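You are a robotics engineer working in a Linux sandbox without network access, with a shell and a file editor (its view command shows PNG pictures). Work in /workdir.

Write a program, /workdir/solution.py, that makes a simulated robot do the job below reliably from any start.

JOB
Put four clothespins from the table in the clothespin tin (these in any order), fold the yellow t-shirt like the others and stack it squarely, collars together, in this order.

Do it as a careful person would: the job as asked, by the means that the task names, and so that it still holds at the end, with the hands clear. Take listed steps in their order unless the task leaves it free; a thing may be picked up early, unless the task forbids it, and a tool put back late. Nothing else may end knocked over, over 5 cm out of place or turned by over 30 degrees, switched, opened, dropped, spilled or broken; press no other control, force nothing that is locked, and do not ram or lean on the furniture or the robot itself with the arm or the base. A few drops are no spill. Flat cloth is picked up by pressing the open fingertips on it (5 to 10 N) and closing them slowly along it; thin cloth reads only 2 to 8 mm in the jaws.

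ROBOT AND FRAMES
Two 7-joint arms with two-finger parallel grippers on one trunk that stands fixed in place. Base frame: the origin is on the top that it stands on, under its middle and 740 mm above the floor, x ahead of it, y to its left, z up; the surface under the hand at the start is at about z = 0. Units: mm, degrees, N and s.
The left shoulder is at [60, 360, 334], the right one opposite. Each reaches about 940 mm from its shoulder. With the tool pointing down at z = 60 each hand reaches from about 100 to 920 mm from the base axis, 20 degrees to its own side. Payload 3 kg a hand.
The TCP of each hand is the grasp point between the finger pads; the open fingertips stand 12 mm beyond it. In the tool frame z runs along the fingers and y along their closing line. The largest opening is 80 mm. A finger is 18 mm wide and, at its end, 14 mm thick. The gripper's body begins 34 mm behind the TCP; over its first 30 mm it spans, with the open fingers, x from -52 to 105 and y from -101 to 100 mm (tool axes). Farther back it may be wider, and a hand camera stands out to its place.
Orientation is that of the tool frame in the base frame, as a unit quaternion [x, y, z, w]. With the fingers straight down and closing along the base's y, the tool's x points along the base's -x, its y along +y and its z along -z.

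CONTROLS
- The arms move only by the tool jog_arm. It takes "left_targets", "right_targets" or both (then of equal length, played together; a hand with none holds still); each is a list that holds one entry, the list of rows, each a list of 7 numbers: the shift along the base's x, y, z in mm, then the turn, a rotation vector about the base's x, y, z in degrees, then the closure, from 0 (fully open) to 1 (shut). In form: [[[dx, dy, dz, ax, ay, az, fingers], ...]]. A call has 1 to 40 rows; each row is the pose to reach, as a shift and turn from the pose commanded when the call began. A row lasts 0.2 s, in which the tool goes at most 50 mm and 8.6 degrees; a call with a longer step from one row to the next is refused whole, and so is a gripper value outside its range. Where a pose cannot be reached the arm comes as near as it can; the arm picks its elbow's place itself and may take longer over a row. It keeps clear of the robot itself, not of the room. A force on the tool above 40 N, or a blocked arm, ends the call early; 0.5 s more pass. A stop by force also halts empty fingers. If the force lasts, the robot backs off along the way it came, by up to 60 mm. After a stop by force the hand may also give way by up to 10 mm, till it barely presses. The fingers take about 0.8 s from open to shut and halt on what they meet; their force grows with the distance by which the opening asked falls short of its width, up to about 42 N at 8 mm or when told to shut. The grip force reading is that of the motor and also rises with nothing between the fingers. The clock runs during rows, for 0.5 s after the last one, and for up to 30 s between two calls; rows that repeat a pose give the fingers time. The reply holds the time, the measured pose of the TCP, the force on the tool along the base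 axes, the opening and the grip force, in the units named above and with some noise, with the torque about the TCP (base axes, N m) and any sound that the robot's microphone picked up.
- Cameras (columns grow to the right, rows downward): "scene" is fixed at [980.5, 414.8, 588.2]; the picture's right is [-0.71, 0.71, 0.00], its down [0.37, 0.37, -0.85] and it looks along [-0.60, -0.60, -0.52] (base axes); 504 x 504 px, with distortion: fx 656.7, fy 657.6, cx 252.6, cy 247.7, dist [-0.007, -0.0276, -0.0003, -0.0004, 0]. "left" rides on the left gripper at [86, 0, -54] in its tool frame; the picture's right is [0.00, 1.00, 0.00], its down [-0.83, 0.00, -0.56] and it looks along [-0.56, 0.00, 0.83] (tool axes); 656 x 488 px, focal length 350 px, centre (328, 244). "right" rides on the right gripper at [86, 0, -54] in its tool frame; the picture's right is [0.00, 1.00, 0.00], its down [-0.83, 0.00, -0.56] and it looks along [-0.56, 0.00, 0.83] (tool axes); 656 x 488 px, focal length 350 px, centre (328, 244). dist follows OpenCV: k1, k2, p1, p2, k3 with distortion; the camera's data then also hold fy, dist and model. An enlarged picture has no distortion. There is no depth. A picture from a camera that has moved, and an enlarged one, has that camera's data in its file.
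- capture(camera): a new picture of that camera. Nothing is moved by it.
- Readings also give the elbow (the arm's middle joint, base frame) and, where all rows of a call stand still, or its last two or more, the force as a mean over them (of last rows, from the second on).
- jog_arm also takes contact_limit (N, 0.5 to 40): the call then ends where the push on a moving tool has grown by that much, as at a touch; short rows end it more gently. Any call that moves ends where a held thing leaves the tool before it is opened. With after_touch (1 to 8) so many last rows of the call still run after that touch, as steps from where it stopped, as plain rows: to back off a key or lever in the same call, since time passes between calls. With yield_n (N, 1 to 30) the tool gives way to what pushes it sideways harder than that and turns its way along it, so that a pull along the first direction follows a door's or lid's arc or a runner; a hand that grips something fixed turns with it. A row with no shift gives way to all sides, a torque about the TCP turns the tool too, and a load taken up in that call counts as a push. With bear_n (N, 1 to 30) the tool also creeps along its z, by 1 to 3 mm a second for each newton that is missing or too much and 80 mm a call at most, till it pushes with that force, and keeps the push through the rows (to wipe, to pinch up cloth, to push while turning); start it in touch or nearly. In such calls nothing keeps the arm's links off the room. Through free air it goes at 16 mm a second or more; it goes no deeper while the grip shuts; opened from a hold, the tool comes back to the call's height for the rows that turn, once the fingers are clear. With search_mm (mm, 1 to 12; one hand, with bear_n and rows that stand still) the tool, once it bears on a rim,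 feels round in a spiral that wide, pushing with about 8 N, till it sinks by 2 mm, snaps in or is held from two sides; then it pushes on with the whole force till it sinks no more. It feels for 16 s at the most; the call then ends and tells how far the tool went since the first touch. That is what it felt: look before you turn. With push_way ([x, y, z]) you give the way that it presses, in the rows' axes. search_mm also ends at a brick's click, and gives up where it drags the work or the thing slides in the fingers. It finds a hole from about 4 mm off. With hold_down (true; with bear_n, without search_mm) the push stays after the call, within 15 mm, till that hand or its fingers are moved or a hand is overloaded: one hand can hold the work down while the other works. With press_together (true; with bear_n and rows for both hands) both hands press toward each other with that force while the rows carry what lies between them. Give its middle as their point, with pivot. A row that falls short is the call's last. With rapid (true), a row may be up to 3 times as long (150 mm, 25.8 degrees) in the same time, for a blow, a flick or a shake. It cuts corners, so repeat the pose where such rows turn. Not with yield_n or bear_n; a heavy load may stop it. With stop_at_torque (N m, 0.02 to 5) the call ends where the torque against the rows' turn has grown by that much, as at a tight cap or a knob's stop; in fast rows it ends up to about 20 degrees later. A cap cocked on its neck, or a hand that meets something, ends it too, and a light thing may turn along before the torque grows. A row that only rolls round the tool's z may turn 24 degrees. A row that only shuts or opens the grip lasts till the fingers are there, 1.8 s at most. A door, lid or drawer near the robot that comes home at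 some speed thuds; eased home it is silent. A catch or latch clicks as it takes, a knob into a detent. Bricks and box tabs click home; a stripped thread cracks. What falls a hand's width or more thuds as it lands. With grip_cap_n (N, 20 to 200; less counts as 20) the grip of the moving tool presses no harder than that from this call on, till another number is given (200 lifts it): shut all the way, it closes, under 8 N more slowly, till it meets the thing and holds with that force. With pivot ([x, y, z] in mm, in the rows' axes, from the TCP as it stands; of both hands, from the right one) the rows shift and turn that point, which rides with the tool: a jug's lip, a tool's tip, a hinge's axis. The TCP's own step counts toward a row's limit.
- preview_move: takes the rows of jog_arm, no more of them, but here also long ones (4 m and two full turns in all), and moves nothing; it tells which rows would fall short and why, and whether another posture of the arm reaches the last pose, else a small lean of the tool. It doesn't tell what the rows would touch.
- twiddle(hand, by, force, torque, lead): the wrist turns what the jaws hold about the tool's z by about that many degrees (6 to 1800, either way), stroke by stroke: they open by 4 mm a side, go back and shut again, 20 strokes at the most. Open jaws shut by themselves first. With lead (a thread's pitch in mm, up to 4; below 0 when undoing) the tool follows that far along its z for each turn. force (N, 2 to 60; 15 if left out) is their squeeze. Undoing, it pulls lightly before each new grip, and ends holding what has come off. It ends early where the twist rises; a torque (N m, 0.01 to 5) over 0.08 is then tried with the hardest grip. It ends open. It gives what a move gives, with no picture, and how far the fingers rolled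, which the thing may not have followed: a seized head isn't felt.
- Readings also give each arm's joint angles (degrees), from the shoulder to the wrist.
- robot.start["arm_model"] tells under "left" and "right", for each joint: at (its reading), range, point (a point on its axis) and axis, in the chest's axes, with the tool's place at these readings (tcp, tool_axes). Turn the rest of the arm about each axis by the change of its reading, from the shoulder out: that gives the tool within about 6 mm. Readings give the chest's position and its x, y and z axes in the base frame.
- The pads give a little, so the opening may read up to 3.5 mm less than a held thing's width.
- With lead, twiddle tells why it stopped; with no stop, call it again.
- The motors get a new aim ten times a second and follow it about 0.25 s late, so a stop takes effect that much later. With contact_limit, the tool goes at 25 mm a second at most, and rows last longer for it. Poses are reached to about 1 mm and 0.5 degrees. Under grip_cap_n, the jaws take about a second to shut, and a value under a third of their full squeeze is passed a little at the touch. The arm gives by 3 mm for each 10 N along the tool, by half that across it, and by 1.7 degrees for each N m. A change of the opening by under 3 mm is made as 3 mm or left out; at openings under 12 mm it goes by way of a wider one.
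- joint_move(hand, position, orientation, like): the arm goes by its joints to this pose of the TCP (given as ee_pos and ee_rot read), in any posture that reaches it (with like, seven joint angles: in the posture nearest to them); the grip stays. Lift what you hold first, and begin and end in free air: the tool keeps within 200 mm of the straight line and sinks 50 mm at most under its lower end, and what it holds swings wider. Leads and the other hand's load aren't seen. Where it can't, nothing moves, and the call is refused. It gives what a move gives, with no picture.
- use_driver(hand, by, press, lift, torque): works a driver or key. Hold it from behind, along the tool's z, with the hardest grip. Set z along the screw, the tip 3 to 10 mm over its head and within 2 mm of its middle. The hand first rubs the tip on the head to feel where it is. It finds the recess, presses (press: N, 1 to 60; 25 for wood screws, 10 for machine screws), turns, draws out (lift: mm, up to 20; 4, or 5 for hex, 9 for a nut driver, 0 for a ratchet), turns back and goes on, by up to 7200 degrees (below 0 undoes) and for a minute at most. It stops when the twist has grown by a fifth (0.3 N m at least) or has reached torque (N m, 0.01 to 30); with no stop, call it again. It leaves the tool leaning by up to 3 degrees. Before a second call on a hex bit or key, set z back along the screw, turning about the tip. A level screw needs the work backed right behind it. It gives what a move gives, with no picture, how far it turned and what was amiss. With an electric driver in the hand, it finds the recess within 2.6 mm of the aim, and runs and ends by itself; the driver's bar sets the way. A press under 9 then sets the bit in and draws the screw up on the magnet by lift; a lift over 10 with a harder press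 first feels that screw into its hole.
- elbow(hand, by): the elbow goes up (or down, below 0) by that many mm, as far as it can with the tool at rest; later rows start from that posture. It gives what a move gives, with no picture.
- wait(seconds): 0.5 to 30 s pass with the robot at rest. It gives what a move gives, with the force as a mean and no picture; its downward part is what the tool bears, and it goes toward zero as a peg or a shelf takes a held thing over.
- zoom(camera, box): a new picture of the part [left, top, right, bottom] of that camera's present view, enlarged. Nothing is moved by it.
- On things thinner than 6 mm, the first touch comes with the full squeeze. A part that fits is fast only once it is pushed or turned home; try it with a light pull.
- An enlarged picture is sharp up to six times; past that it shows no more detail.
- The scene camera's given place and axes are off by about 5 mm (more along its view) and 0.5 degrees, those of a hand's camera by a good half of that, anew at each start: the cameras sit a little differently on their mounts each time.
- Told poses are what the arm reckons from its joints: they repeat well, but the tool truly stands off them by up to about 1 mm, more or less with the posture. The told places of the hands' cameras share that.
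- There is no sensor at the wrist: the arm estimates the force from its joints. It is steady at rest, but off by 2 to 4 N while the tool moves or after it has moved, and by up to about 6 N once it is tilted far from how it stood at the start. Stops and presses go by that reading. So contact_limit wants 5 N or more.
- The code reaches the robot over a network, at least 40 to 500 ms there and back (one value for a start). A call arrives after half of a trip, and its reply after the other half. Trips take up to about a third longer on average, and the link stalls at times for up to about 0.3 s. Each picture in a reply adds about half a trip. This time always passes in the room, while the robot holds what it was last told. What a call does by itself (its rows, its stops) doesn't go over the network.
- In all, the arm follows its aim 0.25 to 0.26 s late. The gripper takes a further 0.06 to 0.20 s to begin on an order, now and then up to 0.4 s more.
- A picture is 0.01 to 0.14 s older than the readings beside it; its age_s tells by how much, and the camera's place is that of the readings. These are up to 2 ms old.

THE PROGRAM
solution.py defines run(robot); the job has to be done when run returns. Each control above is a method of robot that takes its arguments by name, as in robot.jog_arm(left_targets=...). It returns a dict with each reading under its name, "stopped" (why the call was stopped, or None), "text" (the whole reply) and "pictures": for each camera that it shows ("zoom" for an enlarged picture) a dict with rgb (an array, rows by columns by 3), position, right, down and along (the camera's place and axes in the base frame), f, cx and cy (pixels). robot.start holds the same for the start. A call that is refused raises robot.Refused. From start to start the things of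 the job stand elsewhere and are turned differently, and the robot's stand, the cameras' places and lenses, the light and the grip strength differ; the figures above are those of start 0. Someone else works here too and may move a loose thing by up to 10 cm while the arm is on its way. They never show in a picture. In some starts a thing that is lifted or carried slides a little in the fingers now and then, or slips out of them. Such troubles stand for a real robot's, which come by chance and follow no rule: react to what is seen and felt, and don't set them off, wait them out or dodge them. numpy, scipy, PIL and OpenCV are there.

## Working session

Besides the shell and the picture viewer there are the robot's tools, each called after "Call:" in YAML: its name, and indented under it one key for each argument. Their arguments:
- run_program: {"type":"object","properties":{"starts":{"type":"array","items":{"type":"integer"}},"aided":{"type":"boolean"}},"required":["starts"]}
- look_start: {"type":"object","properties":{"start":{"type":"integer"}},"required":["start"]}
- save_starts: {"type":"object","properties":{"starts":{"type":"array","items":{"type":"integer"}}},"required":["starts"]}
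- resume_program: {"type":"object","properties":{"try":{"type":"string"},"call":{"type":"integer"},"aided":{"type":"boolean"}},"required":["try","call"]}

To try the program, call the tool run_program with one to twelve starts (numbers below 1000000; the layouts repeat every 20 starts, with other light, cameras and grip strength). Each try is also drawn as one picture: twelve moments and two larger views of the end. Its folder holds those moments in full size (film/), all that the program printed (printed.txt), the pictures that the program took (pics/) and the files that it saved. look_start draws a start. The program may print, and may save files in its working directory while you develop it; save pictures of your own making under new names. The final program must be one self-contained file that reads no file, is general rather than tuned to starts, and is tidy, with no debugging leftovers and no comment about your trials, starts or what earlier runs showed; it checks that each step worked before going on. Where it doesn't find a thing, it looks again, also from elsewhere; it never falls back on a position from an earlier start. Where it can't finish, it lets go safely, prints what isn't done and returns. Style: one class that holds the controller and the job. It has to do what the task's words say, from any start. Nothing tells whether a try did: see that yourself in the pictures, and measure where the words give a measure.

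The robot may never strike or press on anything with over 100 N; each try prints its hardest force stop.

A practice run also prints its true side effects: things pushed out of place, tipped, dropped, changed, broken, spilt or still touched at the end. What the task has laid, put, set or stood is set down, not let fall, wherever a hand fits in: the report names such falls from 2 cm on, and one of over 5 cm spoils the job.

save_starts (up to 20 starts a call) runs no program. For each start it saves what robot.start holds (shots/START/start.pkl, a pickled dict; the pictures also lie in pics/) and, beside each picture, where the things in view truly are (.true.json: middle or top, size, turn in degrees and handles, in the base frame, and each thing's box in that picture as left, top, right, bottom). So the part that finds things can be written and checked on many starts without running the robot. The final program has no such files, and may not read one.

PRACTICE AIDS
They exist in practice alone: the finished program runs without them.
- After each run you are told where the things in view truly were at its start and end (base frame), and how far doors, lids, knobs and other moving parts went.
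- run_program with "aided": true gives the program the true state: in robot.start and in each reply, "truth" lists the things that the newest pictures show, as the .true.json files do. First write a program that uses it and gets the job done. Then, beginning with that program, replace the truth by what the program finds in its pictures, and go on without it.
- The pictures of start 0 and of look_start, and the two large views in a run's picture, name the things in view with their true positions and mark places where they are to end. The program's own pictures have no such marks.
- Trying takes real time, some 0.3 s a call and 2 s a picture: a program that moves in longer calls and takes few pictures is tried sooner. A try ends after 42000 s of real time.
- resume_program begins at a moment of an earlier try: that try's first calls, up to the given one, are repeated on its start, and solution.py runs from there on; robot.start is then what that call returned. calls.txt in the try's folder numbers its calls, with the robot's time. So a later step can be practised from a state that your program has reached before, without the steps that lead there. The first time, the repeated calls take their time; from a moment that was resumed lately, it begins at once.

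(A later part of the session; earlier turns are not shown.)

```bash
cd /workdir; ls dev runs | head -120
```

```text
dev:
__pycache__
act.py
arm.py
cloth.py
exp0.py
exp1.py
exp10.py
exp11.py
exp12.py
exp2.py
exp3.py
exp4.py
exp5.py
exp6.py
exp7.py
exp8.py
exp9.py
fake.py
jit.py
job.py
job_v1.py
job_v3.py
job_v4.py
lib.py
mont.py
realpics.py
runfake.py
sheet.py
sheet2.py
solution_run013.py
tail.py

runs:
002_start1
003_start0
004_start0
004_start1
004_start3
005_start16
005_start2
006_start0
007_start24
007_start25
007_start26
007_start27
007_start28
007_start29
007_start30
007_start31
007_start32
007_start33
007_start35
007_start38
008_start0
008_start1
008_start3
008_start5
009_start41
009_start42
009_start44
009_start46
009_start47
009_start53
010_start3
011_start3
012_start60
012_start61
012_start64
012_start67
012_start69
012_start72
013_start82
013_start83
013_start85
013_start88
013_start93
013_start96
014_start93
```

```bash
cd /workdir; wc -l dev/job.py; sed -n 1,420p dev/job.py
```

```text
1015 dev/job.py
"""Put the clothespins in their tin, then fold the yellow t-shirt and stack it on the pile.

Lengths are in mm and angles in degrees, in the base frame.  A hand's yaw is the heading from
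its camera to its fingers; the fingers close across that heading.
"""
import cv2
import numpy as np
from scipy.interpolate import CubicHermiteSpline
from scipy.spatial.transform import Rotation

SIDE = {'left': 1, 'right': -1}
OTHER = {'left': 'right', 'right': 'left'}
SHOULDER = np.array([60.0, 360.0, 333.0])
CAMERA = np.array([86.0, 0.0, -54.0])
FINGER_ROW = 330                        # below this row a hand camera shows the fingers
TIP = 12                                # height of the TCP when the fingertips touch the table
TABLE = (130, 724, -404, 780)           # the part of the table top to work on: x and y limits
PIN = (106, 16)
TIN = (150, 85)
TIN_HEIGHT = 50
TIN_PARK = np.array([365.0, -347.0])    # where the tin waits while the shirt needs the table
PILE = (229, 189)
PILE_HEIGHT = 42
STRIP = (432, 183)                      # the shirt with its sides folded in; it widens on the pile
PATIENCE = 1200                         # seconds after which the folding is not begun anew
REST_JOINTS = (0, -17, 0, 143, 0, 52, -60)
# Half of the flat shirt's outline, as (way from the hem, way from the middle line).
SHIRT = np.array([(0, 159), (250, 157), (233, 192), (313, 244), (387, 138), (427, 54), (410, 0)])


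class Housework:
    """The controller of both arms and the job they do."""

    def __init__(self, robot):
        self.robot = robot
        self.now = robot.start
        self.aim = {hand: dict(self.present(hand), opening=80.0) for hand in SIDE}
        self.camera_shift = {hand: self.finger_offset(robot.start['pictures'][hand])
                             for hand in SIDE}
        self.errors = RuntimeError, robot.Refused
        self.tin = self.tin_home = None     # these are frames: a middle and a heading
        self.pile = self.pile_home = None
        self.pile_under_shirt = None        # the pile's frame as seen from the shirt that hides it

    # ------------------------------------------------------------------ geometry

    @staticmethod
    def way(heading):
        """The unit vector in the table's plane with this heading."""
        return np.array([np.cos(np.radians(heading)), np.sin(np.radians(heading))])

    @staticmethod
    def heading(vector):
        return np.degrees(np.arctan2(vector[1], vector[0]))

    @staticmethod
    def nearest(angle, to, period=180):
        """The angle, give or take whole periods, that lies nearest to another."""
        return to + (angle - to + period / 2) % period - period / 2

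    @staticmethod
    def upright(yaw, pitch=0):
        """Fingers down; a positive pitch swings them toward the camera's side."""
        return Rotation.from_euler('ZY', [yaw, pitch + 180], degrees=True)

    def orientation(self, hand, at, yaw, pitch):
        """The tool's orientation; with no pitch given it leans as little as its reach needs."""
        if pitch is not None:
            return self.upright(yaw, pitch)
        out = np.array(at[:2]) - SHOULDER[:2] * (1, SIDE[hand])
        leans = np.radians(sorted(range(-50, 70), key=abs))
        wrist_out = np.linalg.norm(out) - 207 * np.sin(leans) - 88 * np.cos(leans)
        wrist_up = at[2] + 207 * np.cos(leans) - 88 * np.sin(leans) - SHOULDER[2]
        span = np.hypot(wrist_out, wrist_up)
        lean = leans[np.argmax((wrist_out > 170) & (span > 215) & (span < 675))]
        axis = np.array([out[1], -out[0], 0]) / np.linalg.norm(out)
        return Rotation.from_rotvec(axis * lean) * self.upright(yaw)

    # ------------------------------------------------------------------ moving

    def place(self, hand):
        return np.array(self.now[hand + '_ee_pos'], float)

    def turn(self, hand):
        return Rotation.from_quat(self.now[hand + '_ee_rot'])

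    def width(self, hand):
        return self.now[hand + '_grip_width']

    def present(self, hand):
        """The aim that keeps a hand where it is."""
        facing = self.heading(self.turn(hand).apply([0, 1, 0])) - 90
        return dict(at=self.place(hand), yaw=self.nearest(facing, -60 * SIDE[hand], 360), pitch=None)

    def jog(self, rows, **options):
        """Play rows for one hand or both; tells whether the call ran to its end."""
        targets = {hand + '_targets': [np.asarray(r, float).tolist()] for hand, r in rows.items()}
        self.now = self.robot.jog_arm(**targets, **options)
        return not self.now['stopped']

    def plan(self, legs, step):
        """The poses and openings, row by row, that lead each hand through the legs."""
        hands = [hand for hand in SIDE if any(hand in leg for leg in legs)]
        track = {hand: [(self.place(hand), self.turn(hand), self.aim[hand]['opening'])]
                 for hand in hands}
        for leg in legs:
            spans, count = {}, 1
            for hand in hands:
                aim = self.aim[hand]
                at, turn, opening = track[hand][-1]
                swing = np.radians([0, 0, leg.get(hand, {}).get('yaw', aim['yaw']) - aim['yaw']])
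                aim.update(leg.get(hand, {}))
                shift = tilt = np.zeros(3)
                if {'at', 'yaw', 'pitch'} & set(leg.get(hand, ())):
                    goal = self.orientation(hand, aim['at'], aim['yaw'], aim['pitch'])
                    shift = aim['at'] - at
                    tilt = (goal * (Rotation.from_rotvec(swing) * turn).inv()).as_rotvec()
                spans[hand] = shift, swing, tilt, aim['opening'] - opening
                spin = np.degrees(np.linalg.norm(swing + tilt))
                count = max(count, int(max(np.linalg.norm(shift) / step, spin / 8.1)) + 1)
            for hand, (shift, swing, tilt, widen) in spans.items():
                at, turn, opening = track[hand][-1]
                track[hand] += [(at + shift * t,
                                 Rotation.from_rotvec(tilt * t) * Rotation.from_rotvec(swing * t) * turn,
                                 opening + widen * t) for t in np.arange(1, count + 1) / count]
        return track

    def move(self, *legs, step=46, **options):
        """Go through legs, each {hand: changes to its aim}; tells whether no touch ended it.

        Only a move with a contact limit may be stopped.  Any other stop, and falling short
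        of the goal, is an error.
        """
        track = self.plan(legs, step)
        while len(next(iter(track.values()))) > 1:
            rows = {hand: np.array([[*(at - start), *(turn * facing.inv()).as_rotvec(degrees=True),
                                     np.clip(1 - opening / 80, 0, 1)] for at, turn, opening in rest[:40]])
                    for hand, ((start, facing, _), *rest) in track.items()}
            count = min(np.cumprod(np.linalg.norm(r[:, 3:6], axis=1) < 170).sum() for r in rows.values())
            track = {hand: poses[count:] for hand, poses in track.items()}
            ended = self.jog({hand: r[:count] for hand, r in rows.items()}, **options)
            if not ended or any(np.linalg.norm(self.place(hand) - poses[0][0]) > 20
                                for hand, poses in track.items()):
                for hand in track:
                    self.aim[hand].update(self.present(hand), pitch=self.aim[hand]['pitch'])
                if not ended and 'contact_limit' in options:
                    return False
                raise RuntimeError('a move fell short: %s' % self.now['stopped'])
        return True

    def above(self, hand, height, **changes):
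        """An aim straight over the hand's present one."""
        return dict(at=(*self.aim[hand]['at'][:2], height), **changes)

    def camera_at(self, at, pitch=30):
        """An aim that puts the hand's camera at a place; at pitch 30 it looks straight down."""
        return dict(at=at - self.upright(0, pitch).apply(CAMERA), yaw=0, pitch=pitch)

    @staticmethod
    def aside(hand, yaw=60):
        """An aim out of the other hand's way and out of its view."""
        return dict(at=(480, 380 * SIDE[hand], 270), yaw=-yaw * SIDE[hand], pitch=None)

    def withdraw(self, *hands):
        """Take hands out to their own sides, and set right an elbow that has swung over."""
        hands = [hand for hand in hands if np.linalg.norm(self.place(hand) - self.aside(hand)['at']) > 5]
        if hands:
            self.move({hand: self.aside(hand) for hand in hands})
        for hand in hands:
            if abs(self.now[hand + '_joint angles'][2]) > 25:
                self.now = self.robot.joint_move(hand=hand, position=self.now[hand + '_ee_pos'],
                                                 orientation=self.now[hand + '_ee_rot'],
                                                 like=list(REST_JOINTS))

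    def let_go(self):
        """Set down whatever the hands hold and take them clear."""
        for hand in SIDE:
            self.aim[hand].update(self.present(hand))
        holding = [hand for hand in SIDE if self.aim[hand]['opening'] == 0 and self.width(hand) > 0.5]
        if holding:
            far, _, high = np.max([self.place(hand) for hand in holding], 0)
            if high > 150:
                self.move({hand: dict(at=self.place(hand) + (min(0, 540 - far), 0, 0)) for hand in holding})
                self.move({hand: self.above(hand, min(90, self.place(hand)[2])) for hand in holding})
            self.move({hand: self.above(hand, TIP + 10) for hand in holding}, contact_limit=12)
            self.move({hand: self.above(hand, self.place(hand)[2] + 4) for hand in holding},
                      {hand: dict(opening=24) for hand in holding})
        self.move({hand: self.above(hand, max(self.place(hand)[2], 130)) for hand in SIDE})
        self.withdraw(*SIDE)

    # ------------------------------------------------------------------ seeing

    @staticmethod
    def finger_offset(picture):
        """How far the camera sits off the fingers' middle, from their mirror line."""
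        grey = np.log(cv2.GaussianBlur(picture['rgb'], (0, 0), 1.2).mean(2) + 10)
        edges = np.clip(cv2.Sobel(grey, -1, 1, 0)[345:430], -0.5, 0.5)
        shifts = np.arange(-40, 41)
        likeness = [-(edges * np.roll(edges[:, ::-1], shift, 1)).sum() for shift in shifts]
        return (shifts[np.argmax(likeness)] - 1) / 2 * 105 / picture['f']

    def look(self, hand):
        picture = dict(self.robot.capture(camera=hand)['pictures'][hand])
        picture['position'] = picture['position'] - picture['right'] * self.camera_shift[hand]
        return picture

    @staticmethod
    def from_above(picture, height, area=TABLE, cell=2):
        """The picture on a level plane: log colours, which cells it shows, and their places."""
        grid = np.stack(np.meshgrid(np.arange(area[0], area[1], cell),
                                    np.arange(area[2], area[3], cell), indexing='ij'), -1)
        rays = np.dstack([grid, np.full(grid.shape[:2], height)]) - picture['position']
        depth = np.maximum(rays @ picture['along'], 1)
        column = (picture['cx'] + picture['f'] * (rays @ picture['right']) / depth).astype('f4')
        row = (picture['cy'] + picture['f'] * (rays @ picture['down']) / depth).astype('f4')
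        seen = (column > 1) & (column < picture['rgb'].shape[1] - 2) & (row > 1) & (row < FINGER_ROW)
        rgb = cv2.remap(cv2.GaussianBlur(picture['rgb'], (0, 0), 0.7), column, row, cv2.INTER_LINEAR)
        seen &= (grid[..., 0] < TABLE[1] + 12 + height) & (grid[..., 1] > TABLE[2] - 8)
        return np.log(rgb.astype('f4') + 6), seen, grid.astype(float)

    @staticmethod
    def tints(colours, seen):
        """How much redder and how much less blue than the table's wood each cell is."""
        red, warm = colours[..., 0] - colours[..., 1], colours[..., 1] - colours[..., 2]
        wood = seen & (red > 0.08) & (red < 0.55) & (warm - red < 0.25)
        if not wood.any():
            return red - 0.25, warm - 0.3
        return red - np.median(red[wood]), warm - np.median(warm[wood])

    def yellow(self, colours, seen):
        """Which cells are yellow; where the light is glaring, a pale yellow counts."""
        red, warm = self.tints(colours, seen)
        green = np.exp(colours[..., 1])
        return ((warm - red > np.where(green > 250, 0.1, 0.22)) & ((warm > 0.12) | (green > 215))
                & (red > -0.45) & (green > 24) & seen)

    def find_boxes(self, field, grid, size, rim, headings):
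        """Rate each cell as the middle of a rectangle that is set inside its rim and clear outside."""
        cell = grid[1, 0, 0] - grid[0, 0, 0]
        reach = int((np.hypot(*size) / 2 + rim + 6) / cell)
        offsets = np.dstack(np.mgrid[-reach:reach + 1, -reach:reach + 1]) * cell
        scores = []
        for heading in headings:
            outside = np.maximum(abs(offsets @ self.way(heading)) - size[0] / 2,
                                 abs(offsets @ self.way(heading + 90)) - size[1] / 2)
            inner, outer = (np.clip((rim / 2 - abs(outside - middle)) / cell + 0.5, 0, 1)
                            for middle in (-rim / 2, rim / 2 + 1))
            kernel = (inner / inner.sum() - outer / outer.sum()).astype('f4')
            scores.append(cv2.filter2D(field.astype('f4'), -1, kernel,
                                       borderType=cv2.BORDER_CONSTANT))
        return np.max(scores, 0), np.asarray(headings)[np.argmax(scores, 0)]

    def find_box(self, field, grid, size, rim, least):
        """The middle and heading of the best such rectangle, or None if it rates too low."""
        headings = np.arange(0, 180, 4.0)
        for _ in range(2):
            score, heading = self.find_boxes(field, grid, size, rim, headings)
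            best = np.unravel_index(score.argmax(), score.shape)
            headings = heading[best] + np.arange(-3, 4.0)
        return (grid[best], heading[best]) if score[best] > least else None

    def within(self, grid, box, size, margin):
        """Which places lie in a rectangle, given by its middle and heading, or near it."""
        offsets = grid - box[0]
        return ((abs(offsets @ self.way(box[1])) < size[0] / 2 + margin)
                & (abs(offsets @ self.way(box[1] + 90)) < size[1] / 2 + margin))

    @staticmethod
    def around(middle, reach):
        return middle[0] - reach, middle[0] + reach, middle[1] - reach, middle[1] + reach

    def find_tin(self, picture, area=(200, 730, -420, 200), cell=2):
        """The tin stands where both its foot and its rim would show red in the picture."""
        red = []
        for height in (2, TIN_HEIGHT):
            colours, seen, grid = self.from_above(picture, height, area, cell)
            mask = np.uint8((self.tints(colours, seen)[0] > 0.25) & seen)
            for outline in cv2.findContours(mask, cv2.RETR_EXTERNAL, cv2.CHAIN_APPROX_SIMPLE)[0]:
                cv2.fillConvexPoly(mask, cv2.convexHull(outline), 1)
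            red.append(np.where(seen, mask, np.nan))
        tin = self.find_box(np.nan_to_num(np.fmin(*red), nan=0.5), grid, TIN, 6, 0.42)
        return tin and (tin[0], self.nearest(tin[1], self.tin[1] if self.tin else 90))

    def find_pins(self, picture, near=None):
        """The middle and heading of each clothespin outside the tin, or of those near a given one.

        From close by the hand's shadow may lie on a pin, where only its tint tells it from the wood.
        """
        area, cell = (self.around(near[0], 90), 1) if near else (TABLE, 2)
        headings = near[1] + np.arange(-10, 11, 2.0) if near else np.arange(-45, 135, 4.0)
        colours, seen, grid = self.from_above(picture, PIN[1] * 0.7, area, cell)
        levels = np.uint8(colours * 45)
        levels[~seen] = np.median(levels[seen], 0)
        wood = (cv2.medianBlur(levels, 80 // cell + 1) + 0.5) / 45
        lift = colours - wood
        light = lift[..., 1] + lift[..., 2]
        headroom = np.clip(0.6 * (np.log(261) - wood[..., 1:]).sum(2), 0.12, 0.5)
        pale = np.minimum(light, 3 * (light - 2 * lift[..., 0])) / headroom
        if near:
            pale = np.maximum(pale, (lift[..., 1] - lift[..., 0] - 0.04) / 0.08)
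        score, heading = self.find_boxes(np.clip(pale, 0, 1) * seen, grid, PIN, 8, headings)
        score[self.within(grid, self.tin, TIN, 5)] = 0
        score[cv2.erode(np.uint8(seen), np.ones((30 // cell,) * 2)) == 0] = 0
        heap = cv2.erode(np.uint8(self.yellow(colours, seen)), np.ones((40 // cell,) * 2))
        score[cv2.dilate(heap, np.ones((60 // cell,) * 2)) > 0] = 0
        pins = []
        while score.max() > (0.4 if near else 0.5):
            best = np.unravel_index(score.argmax(), score.shape)
            pins.append((grid[best], heading[best]))
            score[self.within(grid, pins[-1], (160, 0), 14)] = 0
        return [pin for pin in pins if not near or self.within(pin[0], near, (70, 28), 0)]

    @staticmethod
    def largest_patch(mask):
        """The largest connected part of a mask, with its holes filled."""
        mask = cv2.morphologyEx(np.uint8(mask), cv2.MORPH_CLOSE, np.ones((5, 5)))
        mask = cv2.morphologyEx(mask, cv2.MORPH_OPEN, np.ones((3, 3)))
        outlines = cv2.findContours(mask, cv2.RETR_EXTERNAL, cv2.CHAIN_APPROX_NONE)[0]
        mask[:] = 0
        if outlines:
            cv2.drawContours(mask, [max(outlines, key=cv2.contourArea)], 0, 1, cv2.FILLED)
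        return mask > 0

    def find_shirt(self, picture, height=5):
        """The places that the yellow shirt covers, and whether its red print shows."""
        colours, seen, grid = self.from_above(picture, height, (130, 800, -420, 780))
        red, warm = self.tints(colours, seen)
        ink = (red - warm > 0.22) & (red > 0.05) & seen & ~self.within(grid, self.tin, TIN, 45)
        mask = self.largest_patch(self.yellow(colours, seen) | ink)
        if mask.sum() < 1500:
            raise RuntimeError('the yellow shirt is not in view')
        return grid[mask], (mask & ink).sum() > 110

    def local(self, places, frame):
        """Places as (along, across) in a frame that is given by its origin and heading."""
        return (places - frame[0]) @ np.array([self.way(frame[1]), self.way(frame[1] + 90)]).T

    def world(self, frame, along, across):
        return frame[0] + along * self.way(frame[1]) + across * self.way(frame[1] + 90)

    def rectangle(self, places, toward):
        """The tightest rectangle round places, headed within 45 degrees of a heading; its size."""
        middle, _, angle = cv2.minAreaRect(np.float32(places))
        frame = np.array(middle), self.nearest(angle, toward, 90)
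        return frame, np.ptp(self.local(places, frame), axis=0)

    def find_pile(self, picture):
        """The blue shirt's middle and the heading of its collar, where its outline is notched."""
        colours, seen, grid = self.from_above(picture, PILE_HEIGHT - 8, (200, 800, -200, 780))
        blue = grid[self.largest_patch((colours[..., 2] - colours[..., 0] > 0.15) & seen)]
        if len(blue) * 4 < 0.7 * PILE[0] * PILE[1]:
            return None
        frame, size = self.rectangle(blue, 0)
        frame = frame[0], frame[1] + 90 * (size[1] > size[0])
        along = self.local(blue, frame)[:, 0]
        collar_ahead = (along > along.max() - 16).sum() < (along < along.min() + 16).sum()
        return frame[0], self.nearest(frame[1] + 180 * (not collar_ahead), 180, 360)

    def find_hem(self, cloth):
        """Match the hem, the sides and the start of the sleeves to the cloth's outline.

        Gives the hem's middle with the heading to the collar, and a rating that is near 1
        where all of them show.
        """
        cell, reach = 5, 78
        corner = cloth.mean(0) - cell * 70
        mask = np.zeros((140, 140), 'u1')
        mask[tuple(np.clip(np.rint((cloth - corner) / cell).astype(int), 0, 139).T)] = 1
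        depth = sum(cv2.distanceTransform(side, cv2.DIST_L2, 3) for side in (mask, 1 - mask))
        on_rim = np.exp(-(depth * cell / 14) ** 2)
        offsets = np.dstack(np.mgrid[-reach:reach + 1, -reach:reach + 1]) * cell

        def mean(field, weights):
            return cv2.filter2D(np.float32(field), -1, np.float32(weights / weights.sum()),
                                borderType=cv2.BORDER_CONSTANT)

        def rate(heading):
            along, across = np.moveaxis(self.local(offsets, (0, heading)), -1, 0)
            out = np.maximum(-along, abs(across) - SHIRT[1, 1])
            sleeves = (abs(out - 35) < 25) & (abs(along - 290) < 58)
            score = (mean(on_rim, (abs(out) < 3) * np.clip(1 - along / 240, 0, 1))
                     + mean(mask, (out < -15) & (along < 240)) - 1
                     - np.sqrt(abs(mean(mask, (abs(out - 42) < 28) & (along < 190))))
                     + sum(np.minimum(mean(mask, sleeves & (across * side > 0)), 0.12)
                           for side in (1, -1)))
            return score.max(), heading, corner + cell * np.array(divmod(score.argmax(), 140))

        rough = max(map(rate, range(0, 360, 6)))[1]
        score, heading, middle = max(map(rate, rough + np.arange(-3, 4)))
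        return (middle, self.nearest(heading, 0, 360)), score

    @staticmethod
    def edge(flat, at):
        """How far places reach in their first coordinate, near a value of their second."""
        return flat[abs(flat[:, 1] - at) < 6, 0].max(initial=-999)

    def flaws(self, cloth, frame):
        """By how much the spread shirt's length, sides and shoulders miss the flat outline."""
        flat = self.local(cloth, frame)
        top = [self.edge(flat, across) - np.interp(abs(across), *SHIRT[:2:-1].T[::-1])
               for across in range(-120, 121, 10)]
        sides = [self.edge(flat[:, ::-1] * (side, 1), along) - SHIRT[1, 1]
                 for along in range(30, 171, 20) for side in (1, -1)]
        return -np.median(top), np.abs(sides).max(), np.abs(top - np.median(top)).max()

    def middle_line(self, cloth, frame):
        """The frame that leads from the middle of the spread shirt's hem to that of its collar."""
        flat = self.local(cloth, frame)
        across = np.arange(-120, 121, 4)
        top = np.array([self.edge(flat, at) for at in across])

        def misfit(shift):
            rest = top - np.interp(abs(across - shift), *SHIRT[:2:-1].T[::-1])
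            return np.abs(rest - np.polyval(np.polyfit(across, rest, 1), across)).mean()

        hem = self.world(frame, 0, flat[abs(flat[:, 0] - 40) < 20, 1].mean())
        collar = self.world(frame, SHIRT[-1, 0], min(range(-36, 37, 2), key=misfit))
        return hem, self.heading(collar - hem)

    # ------------------------------------------------------------------ clothespins
```

```bash
cd /workdir; sed -n 420,740p dev/job.py
```

```text
    # ------------------------------------------------------------------ clothespins

    def survey_pins(self):
        """Look down with the right hand, from elsewhere if need be; finds the tin and the pins."""
        for view in ((510, -150, 500), (450, -220, 570), (520, -20, 570)):
            self.move({'right': self.camera_at(view, 24), 'left': self.aside('left')})
            picture = self.look('right')
            tin = self.find_tin(picture)
            if tin:
                self.tin = tin
                return self.find_pins(picture)
        raise RuntimeError('the tin is not in view')

    def best_grip(self, pin, pins):
        """How much room the other pins leave the fingers at a pin, and how far from its middle."""
        along = np.linspace(-0.5, 0.5, 15)[:, None] * PIN[0]
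        others = [other[0] + along * self.way(other[1]) for other in pins if other is not pin]

        def room(shift):
            return min([np.linalg.norm(other - self.world(pin, shift, across), axis=1).min()
                        for other in others for across in (21, -21)] + [28])

        return max((room(shift) - abs(shift) / 8, shift) for shift in range(-28, 29, 7))

    def lower(self, hand, height):
        """Go down gently to a height; tells whether nothing was in the way."""
        for _ in range(2):
            self.move({hand: self.above(hand, height)}, contact_limit=12)
            if self.place(hand)[2] < height + 4:
                return True
            self.move({hand: self.above(hand, self.place(hand)[2] + 4)})
        return False

    def take_pin(self, pin, shift):
        """Pick up a pin after a close look at it; tells whether it is in the fingers.

        A finger that comes down on another pin draws that one aside.
        """
        self.move({'right': dict(at=(*pin[0], 105), yaw=pin[1], pitch=0, opening=28)})
        found = self.find_pins(self.look('right'), pin)
        if not found:
            return False
        spot = self.world(found[0], shift, 0)
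        self.move({'right': dict(at=(*spot, 70), yaw=found[0][1])})
        if not self.within(spot, self.tin, TIN, 60):
            self.move({'right': self.above('right', 34)})
        if self.lower('right', TIP + 6):
            self.move({'right': dict(opening=0)}, grip_cap_n=200)
            if 10 < self.width('right') < 21:
                return True
        elif self.place('right')[2] < TIP + 2 * PIN[1]:
            self.move({'right': self.above('right', self.place('right')[2] - 5)},
                      {'right': dict(opening=64)})
        self.move({'right': dict(opening=max(28, self.aim['right']['opening']))},
                  {'right': self.above('right', 90)})
        return False

    def hover_at_tin(self, along, across, **changes):
        """Bring the right hand over the tin, this far from its middle, checking where it is."""
        def over(along, height):
            return {'right': dict(at=(*self.world(self.tin, along, across), height),
                                  yaw=self.tin[1], pitch=0, **changes)}

        for _ in range(3):
            self.move({'right': self.above('right', max(self.place('right')[2], 90))}, over(-8, 125))
            tin = self.find_tin(self.look('right'), self.around(self.tin[0], 130), 1)
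            if tin and np.linalg.norm(tin[0] - self.tin[0]) < 20:
                self.tin = tin
                self.move(over(along, 76))
                return
            self.survey_pins()
        raise RuntimeError('the tin is not where it was seen')

    def put_pin(self, shift, count):
        """Set the held pin down in the tin, beside or on those that are there already."""
        self.hover_at_tin(shift, 9 if count % 2 else -9)
        if self.width('right') < 10:
            raise RuntimeError('a clothespin slipped out')
        self.lower('right', (35, 35, 40, 49)[min(count, 3)])
        if self.place('right')[2] > 64:
            raise RuntimeError('a clothespin did not go into the tin')
        self.move({'right': dict(opening=22)}, {'right': self.above('right', 100)})

    def fill_tin(self):
        """Put the pins in the tin, until a look from above shows none outside it."""
        pins, missed, placed = [], [], 0
        for _ in range(24):
            try:
                pins = pins or self.survey_pins()
                if not pins and placed < 4:
                    self.move({'right': self.camera_at((560, -60, 540), 24)})
                    pins = self.find_pins(self.look('right'))
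                misses = [sum(np.linalg.norm(pin[0] - at) < 15 for at in missed) for pin in pins]
                if min(misses, default=3) > 2:
                    break
                grips = [self.best_grip(pin, pins) for pin in pins]
                best = np.argmax([room - 100 * count for (room, _), count in zip(grips, misses)])
                pin, shift = pins.pop(best), grips[best][1]
                if self.within(pin[0], self.tin, TIN, 40) and not self.tin_home:
                    self.slide_tin(TIN_PARK, 0)
                    pins = []
                elif self.take_pin(pin, shift):
                    self.put_pin(shift, placed)
                    placed += 1
                else:
                    missed.append(pin[0])
                    pins = []
            except self.errors as trouble:
                print('Clothespins:', trouble)
                self.let_go()
                pins = []
        if placed < 4 and pins:
            raise RuntimeError('a clothespin could not be picked up')
        if placed < 4:
            print('Only %d clothespins were seen to go into the tin, and no other is in view.' % placed)

    def slide_tin(self, middle, heading):
        """Slide the tin by its long wall to a place and heading, and check that it is there."""
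        wall = 2 - TIN[1] / 2

        def carry(at, yaw, inland=0):
            at = np.array([at[0], max(at[1], TABLE[2] + inland)])
            return {'right': dict(at=(*self.world((at, yaw), 0, wall), 50), yaw=yaw)}

        for _ in range(4):
            self.hover_at_tin(0, wall, opening=24)
            self.tin_home = self.tin_home or self.tin
            if self.lower('right', 50):
                self.move({'right': dict(opening=0)})
                self.move(carry(*self.tin, 105), carry(middle, heading, 105), carry(middle, heading),
                          {'right': dict(opening=22)}, step=30)
                self.tin = middle, heading
            self.move({'right': self.above('right', 110)},
                      {'right': self.camera_at((max(middle[0], 400) + 30, middle[1] + 30, 360), 24)})
            tin = self.find_tin(self.look('right'))
            if tin:
                self.tin = tin
            else:
                self.survey_pins()
            if np.linalg.norm(self.tin[0] - middle) < 15 and abs(self.tin[1] - heading) < 10:
                return
        raise RuntimeError('the tin could not be moved')

    # ------------------------------------------------------------------ the pile

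    def look_at_pile(self):
        """Find the pile anew: by its blue shirt, or by the yellow one once that lies on it."""
        near = self.pile[0] if self.pile else np.array([530, 520])
        self.withdraw('right')
        for shift, height in (((0, 0), 480), ((-30, -90), 570), ((-30, 90), 570)):
            over = np.clip(near - (20, 0), (450, 70), (565, 600)) + shift
            self.move({'left': self.camera_at((*over, height), 16)})
            picture = self.look('left')
            if self.pile_under_shirt:
                offset, turn = self.pile_under_shirt
                top = self.rectangle(self.find_shirt(picture, PILE_HEIGHT + 15)[0], self.pile[1])[0]
                pile = self.world(top, *offset), top[1] + turn
            else:
                pile = self.find_pile(picture)
            if pile:
                self.pile = pile
                return
        raise RuntimeError('the pile is not in view')

    def push_pile(self, middle, heading):
        """Push the bottom shirt's side with open fingers, steering it toward a place and heading.

        A push from the right begins with the right hand, and then ends where that hand's reach does.
        """
        start, facing = self.pile
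        turn = 90 * np.sign(self.local(middle, self.pile)[1])
        length = np.linalg.norm(middle - start)
        curve = CubicHermiteSpline([0, 1], [start, middle],
                                   [length * self.way(end + turn) for end in (facing, heading)])
        hand = 'right' if start[1] < min(middle[1], 190) else 'left'
        shares = [share for share in np.linspace(0, 1, int(length / 20) + 2)
                  if hand == 'left' or curve(share)[1] < 250]

        def behind(share, gap=0, height=19):
            push = self.heading(curve(share, 1))
            at = curve(share) - (PILE[1] / 2 + 12 + gap) * self.way(push)
            return {hand: dict(at=(*at, height), yaw=self.nearest(push + 180, 0, 360),
                               pitch=30, opening=80)}

        self.withdraw(OTHER[hand])
        self.move(behind(0, 40, 190), behind(0, 40, 80), behind(0, 40, 50))
        self.move(behind(0, 40), behind(0, 15), step=20)
        for _ in range(5):
            free = self.move(*map(behind, shares), contact_limit=15)
            ways = [behind(share)[hand]['at'] - self.place(hand) for share in shares]
            shares = shares[np.linalg.norm(ways, axis=1).argmin():]
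            self.move(behind(shares[0], 25))
            if free:
                break
        self.move(behind(shares[0], 25, 190))
        self.pile = curve(shares[0]), self.nearest(self.heading(curve(shares[0], 1)) - turn, 180, 360)
        self.look_at_pile()

    def move_pile(self, middle, heading):
        """Push the pile sideways until it is seen to stand near enough to a place and heading."""
        self.look_at_pile()
        self.pile_home = self.pile_home or self.pile
        for _ in range(6):
            along, across = self.local(self.pile[0], (middle, heading))
            if abs(along) < 24 and abs(across) < 18 and abs(self.pile[1] - heading) < 12:
                return
            if abs(across) > max(18, abs(along) * (1 if abs(across) > 150 else 2)):
                self.push_pile(middle, heading)
            else:
                self.push_pile(self.world(self.pile, 0, np.copysign(170, self.pile[0][1] - 300)), self.pile[1])
        raise RuntimeError('the pile could not be moved')

    # ------------------------------------------------------------------ handling cloth

    def overview(self, height=5, view=(480, 70, 590), pitch=24):
        """Clear the hands away and find the shirt from above."""
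        self.withdraw(*SIDE)
        self.move({'left': self.camera_at(view, pitch)})
        return self.find_shirt(self.look('left'), height)

    def tip(self, cloth, heading, inset=20):
        """A spot just inside the cloth's farthest point along a heading."""
        reach = cloth @ self.way(heading)
        ends = cloth[reach > reach.max() - 3]
        end = ends[np.linalg.norm(ends - ends.mean(0), axis=1).argmin()]
        inward = self.heading(cloth[np.linalg.norm(cloth - end, axis=1) < 45].mean(0) - end)
        return end + inset * self.way(inward)

    def check_hold(self, *hands):
        if min(map(self.width, hands)) < 0.8:
            raise RuntimeError('the cloth is not in the fingers')

    def pinch(self, spots, height=0, opening=36, toward=None):
        """Pinch up cloth at {hand: (place, yaw, pitch)}; tells whether every hand holds some.

        With a direction given, the finger on that side stands still and the other one gathers;
        else they gather in turns.  A bent arm presses stiffly, so it is set in touch beforehand.
        """
        def over(height, apart=0, least=0):
            return {hand: dict(at=(max(at[0], least), at[1] + apart * SIDE[hand], height), yaw=yaw,
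                               pitch=pitch, opening=opening) for hand, (at, yaw, pitch) in spots.items()}

        def row(hand, count, gap):
            shift = (self.way(spots[hand][1] + 90) * 2.5 * (count % 2) if toward is None
                     else toward * (opening - max(gap, 5)) / 2 + 0.2 * (count % 2))
            return *shift, 0, 0, 0, 0, 1 - gap / 80

        legs = [over(height + 85), over(height + TIP + 8)]
        if len(spots) == 2 and min(self.place(hand)[2] for hand in SIDE) > 200:
            legs.insert(0, over(200, max(0, 280 + spots['right'][0][1] - spots['left'][0][1]), 440))
        self.move(*legs)
        bent = [hand for hand in spots if self.now[hand + '_joint angles'][3] > 138
                and self.now[hand + '_wrist_force'][2] < 3]
        if bent and not height:
            self.move({hand: self.above(hand, TIP + 3) for hand in bent})
        gaps = [opening] * (5 if height else 2) + [*np.linspace(opening, 12, 5), 0]
        if not self.jog({hand: [row(hand, *each) for each in enumerate(gaps)] for hand in spots}, bear_n=8):
            self.jog({hand: [(0, 0, -1.5, 0, 0, 0, 1)] * 2 for hand in spots})
        for hand in spots:
            self.aim[hand].update(at=self.place(hand), opening=0)
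        if all(1.75 < self.width(hand) < 15 for hand in spots):
            return True
        self.release(*spots)
        return False

    def release(self, *hands, stroke=np.zeros(2)):
        """Open the fingers and lift them off the cloth, first stroking down what they gathered."""
        self.move({hand: dict(opening=34) for hand in hands},
                  *({hand: dict(at=np.add(self.aim[hand]['at'], shift)) for hand in hands}
                    for shift in ((*stroke, 8), (0, 0, 85))))

    def pinch_pair(self, left, right, **how):
        """Pinch a spot with each hand, the fingers closing across the line between them.

        A hand leans to reach far, to keep its camera off the tin, or to let the other arm over it.
        """
        heading = self.nearest(self.heading(left - right), 90, 360)
        spots = {}
        for hand, at, other in (('left', left, right), ('right', right, left)):
            reach = np.linalg.norm(at - SHOULDER[:2] * (1, SIDE[hand]))
            pitch = np.interp(reach, (765, 800), (0, 12))
            if self.within(at, self.tin, TIN, 120):
                pitch = 14
            elif other[0] - at[0] > 150:
                pitch = -12
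            spots[hand] = at, heading - 90 - 90 * SIDE[hand], pitch
        return self.pinch(spots, **how)

    def take(self, one, other, slant=None):
        """Pinch two spots, the left hand the one that lies farther along a slant.

        With no slant given, where one spot lies behind the other the arm from across takes it.
        """
        slant = slant or (-0.3 * np.sign(one[1] + other[1]), 1)
        left, right = (one, other) if (one - other) @ slant > 0 else (other, one)
        if not self.pinch_pair(left, right):
            raise RuntimeError('the fingers missed the cloth')

    def held_line(self):
        """The middle between the hands, their distance, and the heading from right to left."""
        left, right = self.place('left')[:2], self.place('right')[:2]
        return ((left + right) / 2, np.linalg.norm(left - right),
                self.nearest(self.heading(left - right), 90, 360))

    def pair(self, span, x, y, height, heading=90):
        """An aim for both hands with their cameras outward."""
        return {hand: dict(at=(*((x, y) + side * span / 2 * self.way(heading)), height),
                           yaw=heading - 90 - 90 * side, pitch=None) for hand, side in SIDE.items()}

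    def hang(self, height, longest):
        """Lift what both hands hold until it hangs across the robot's front, and pull it taut."""
        middle, span, heading = self.held_line()
        poses = np.linspace((*middle, 60, heading), (450, 0, height, 90), 4)[1:]
        self.move({hand: self.above(hand, 60) for hand in SIDE},
                  *(self.pair(span, *pose) for pose in poses))
        if longest > span + 10:
            taut = not self.move(self.pair(longest, 450, 0, height), contact_limit=5)
            span = self.held_line()[1] - 15 if taut else longest
        self.check_hold(*SIDE)
        return span
```

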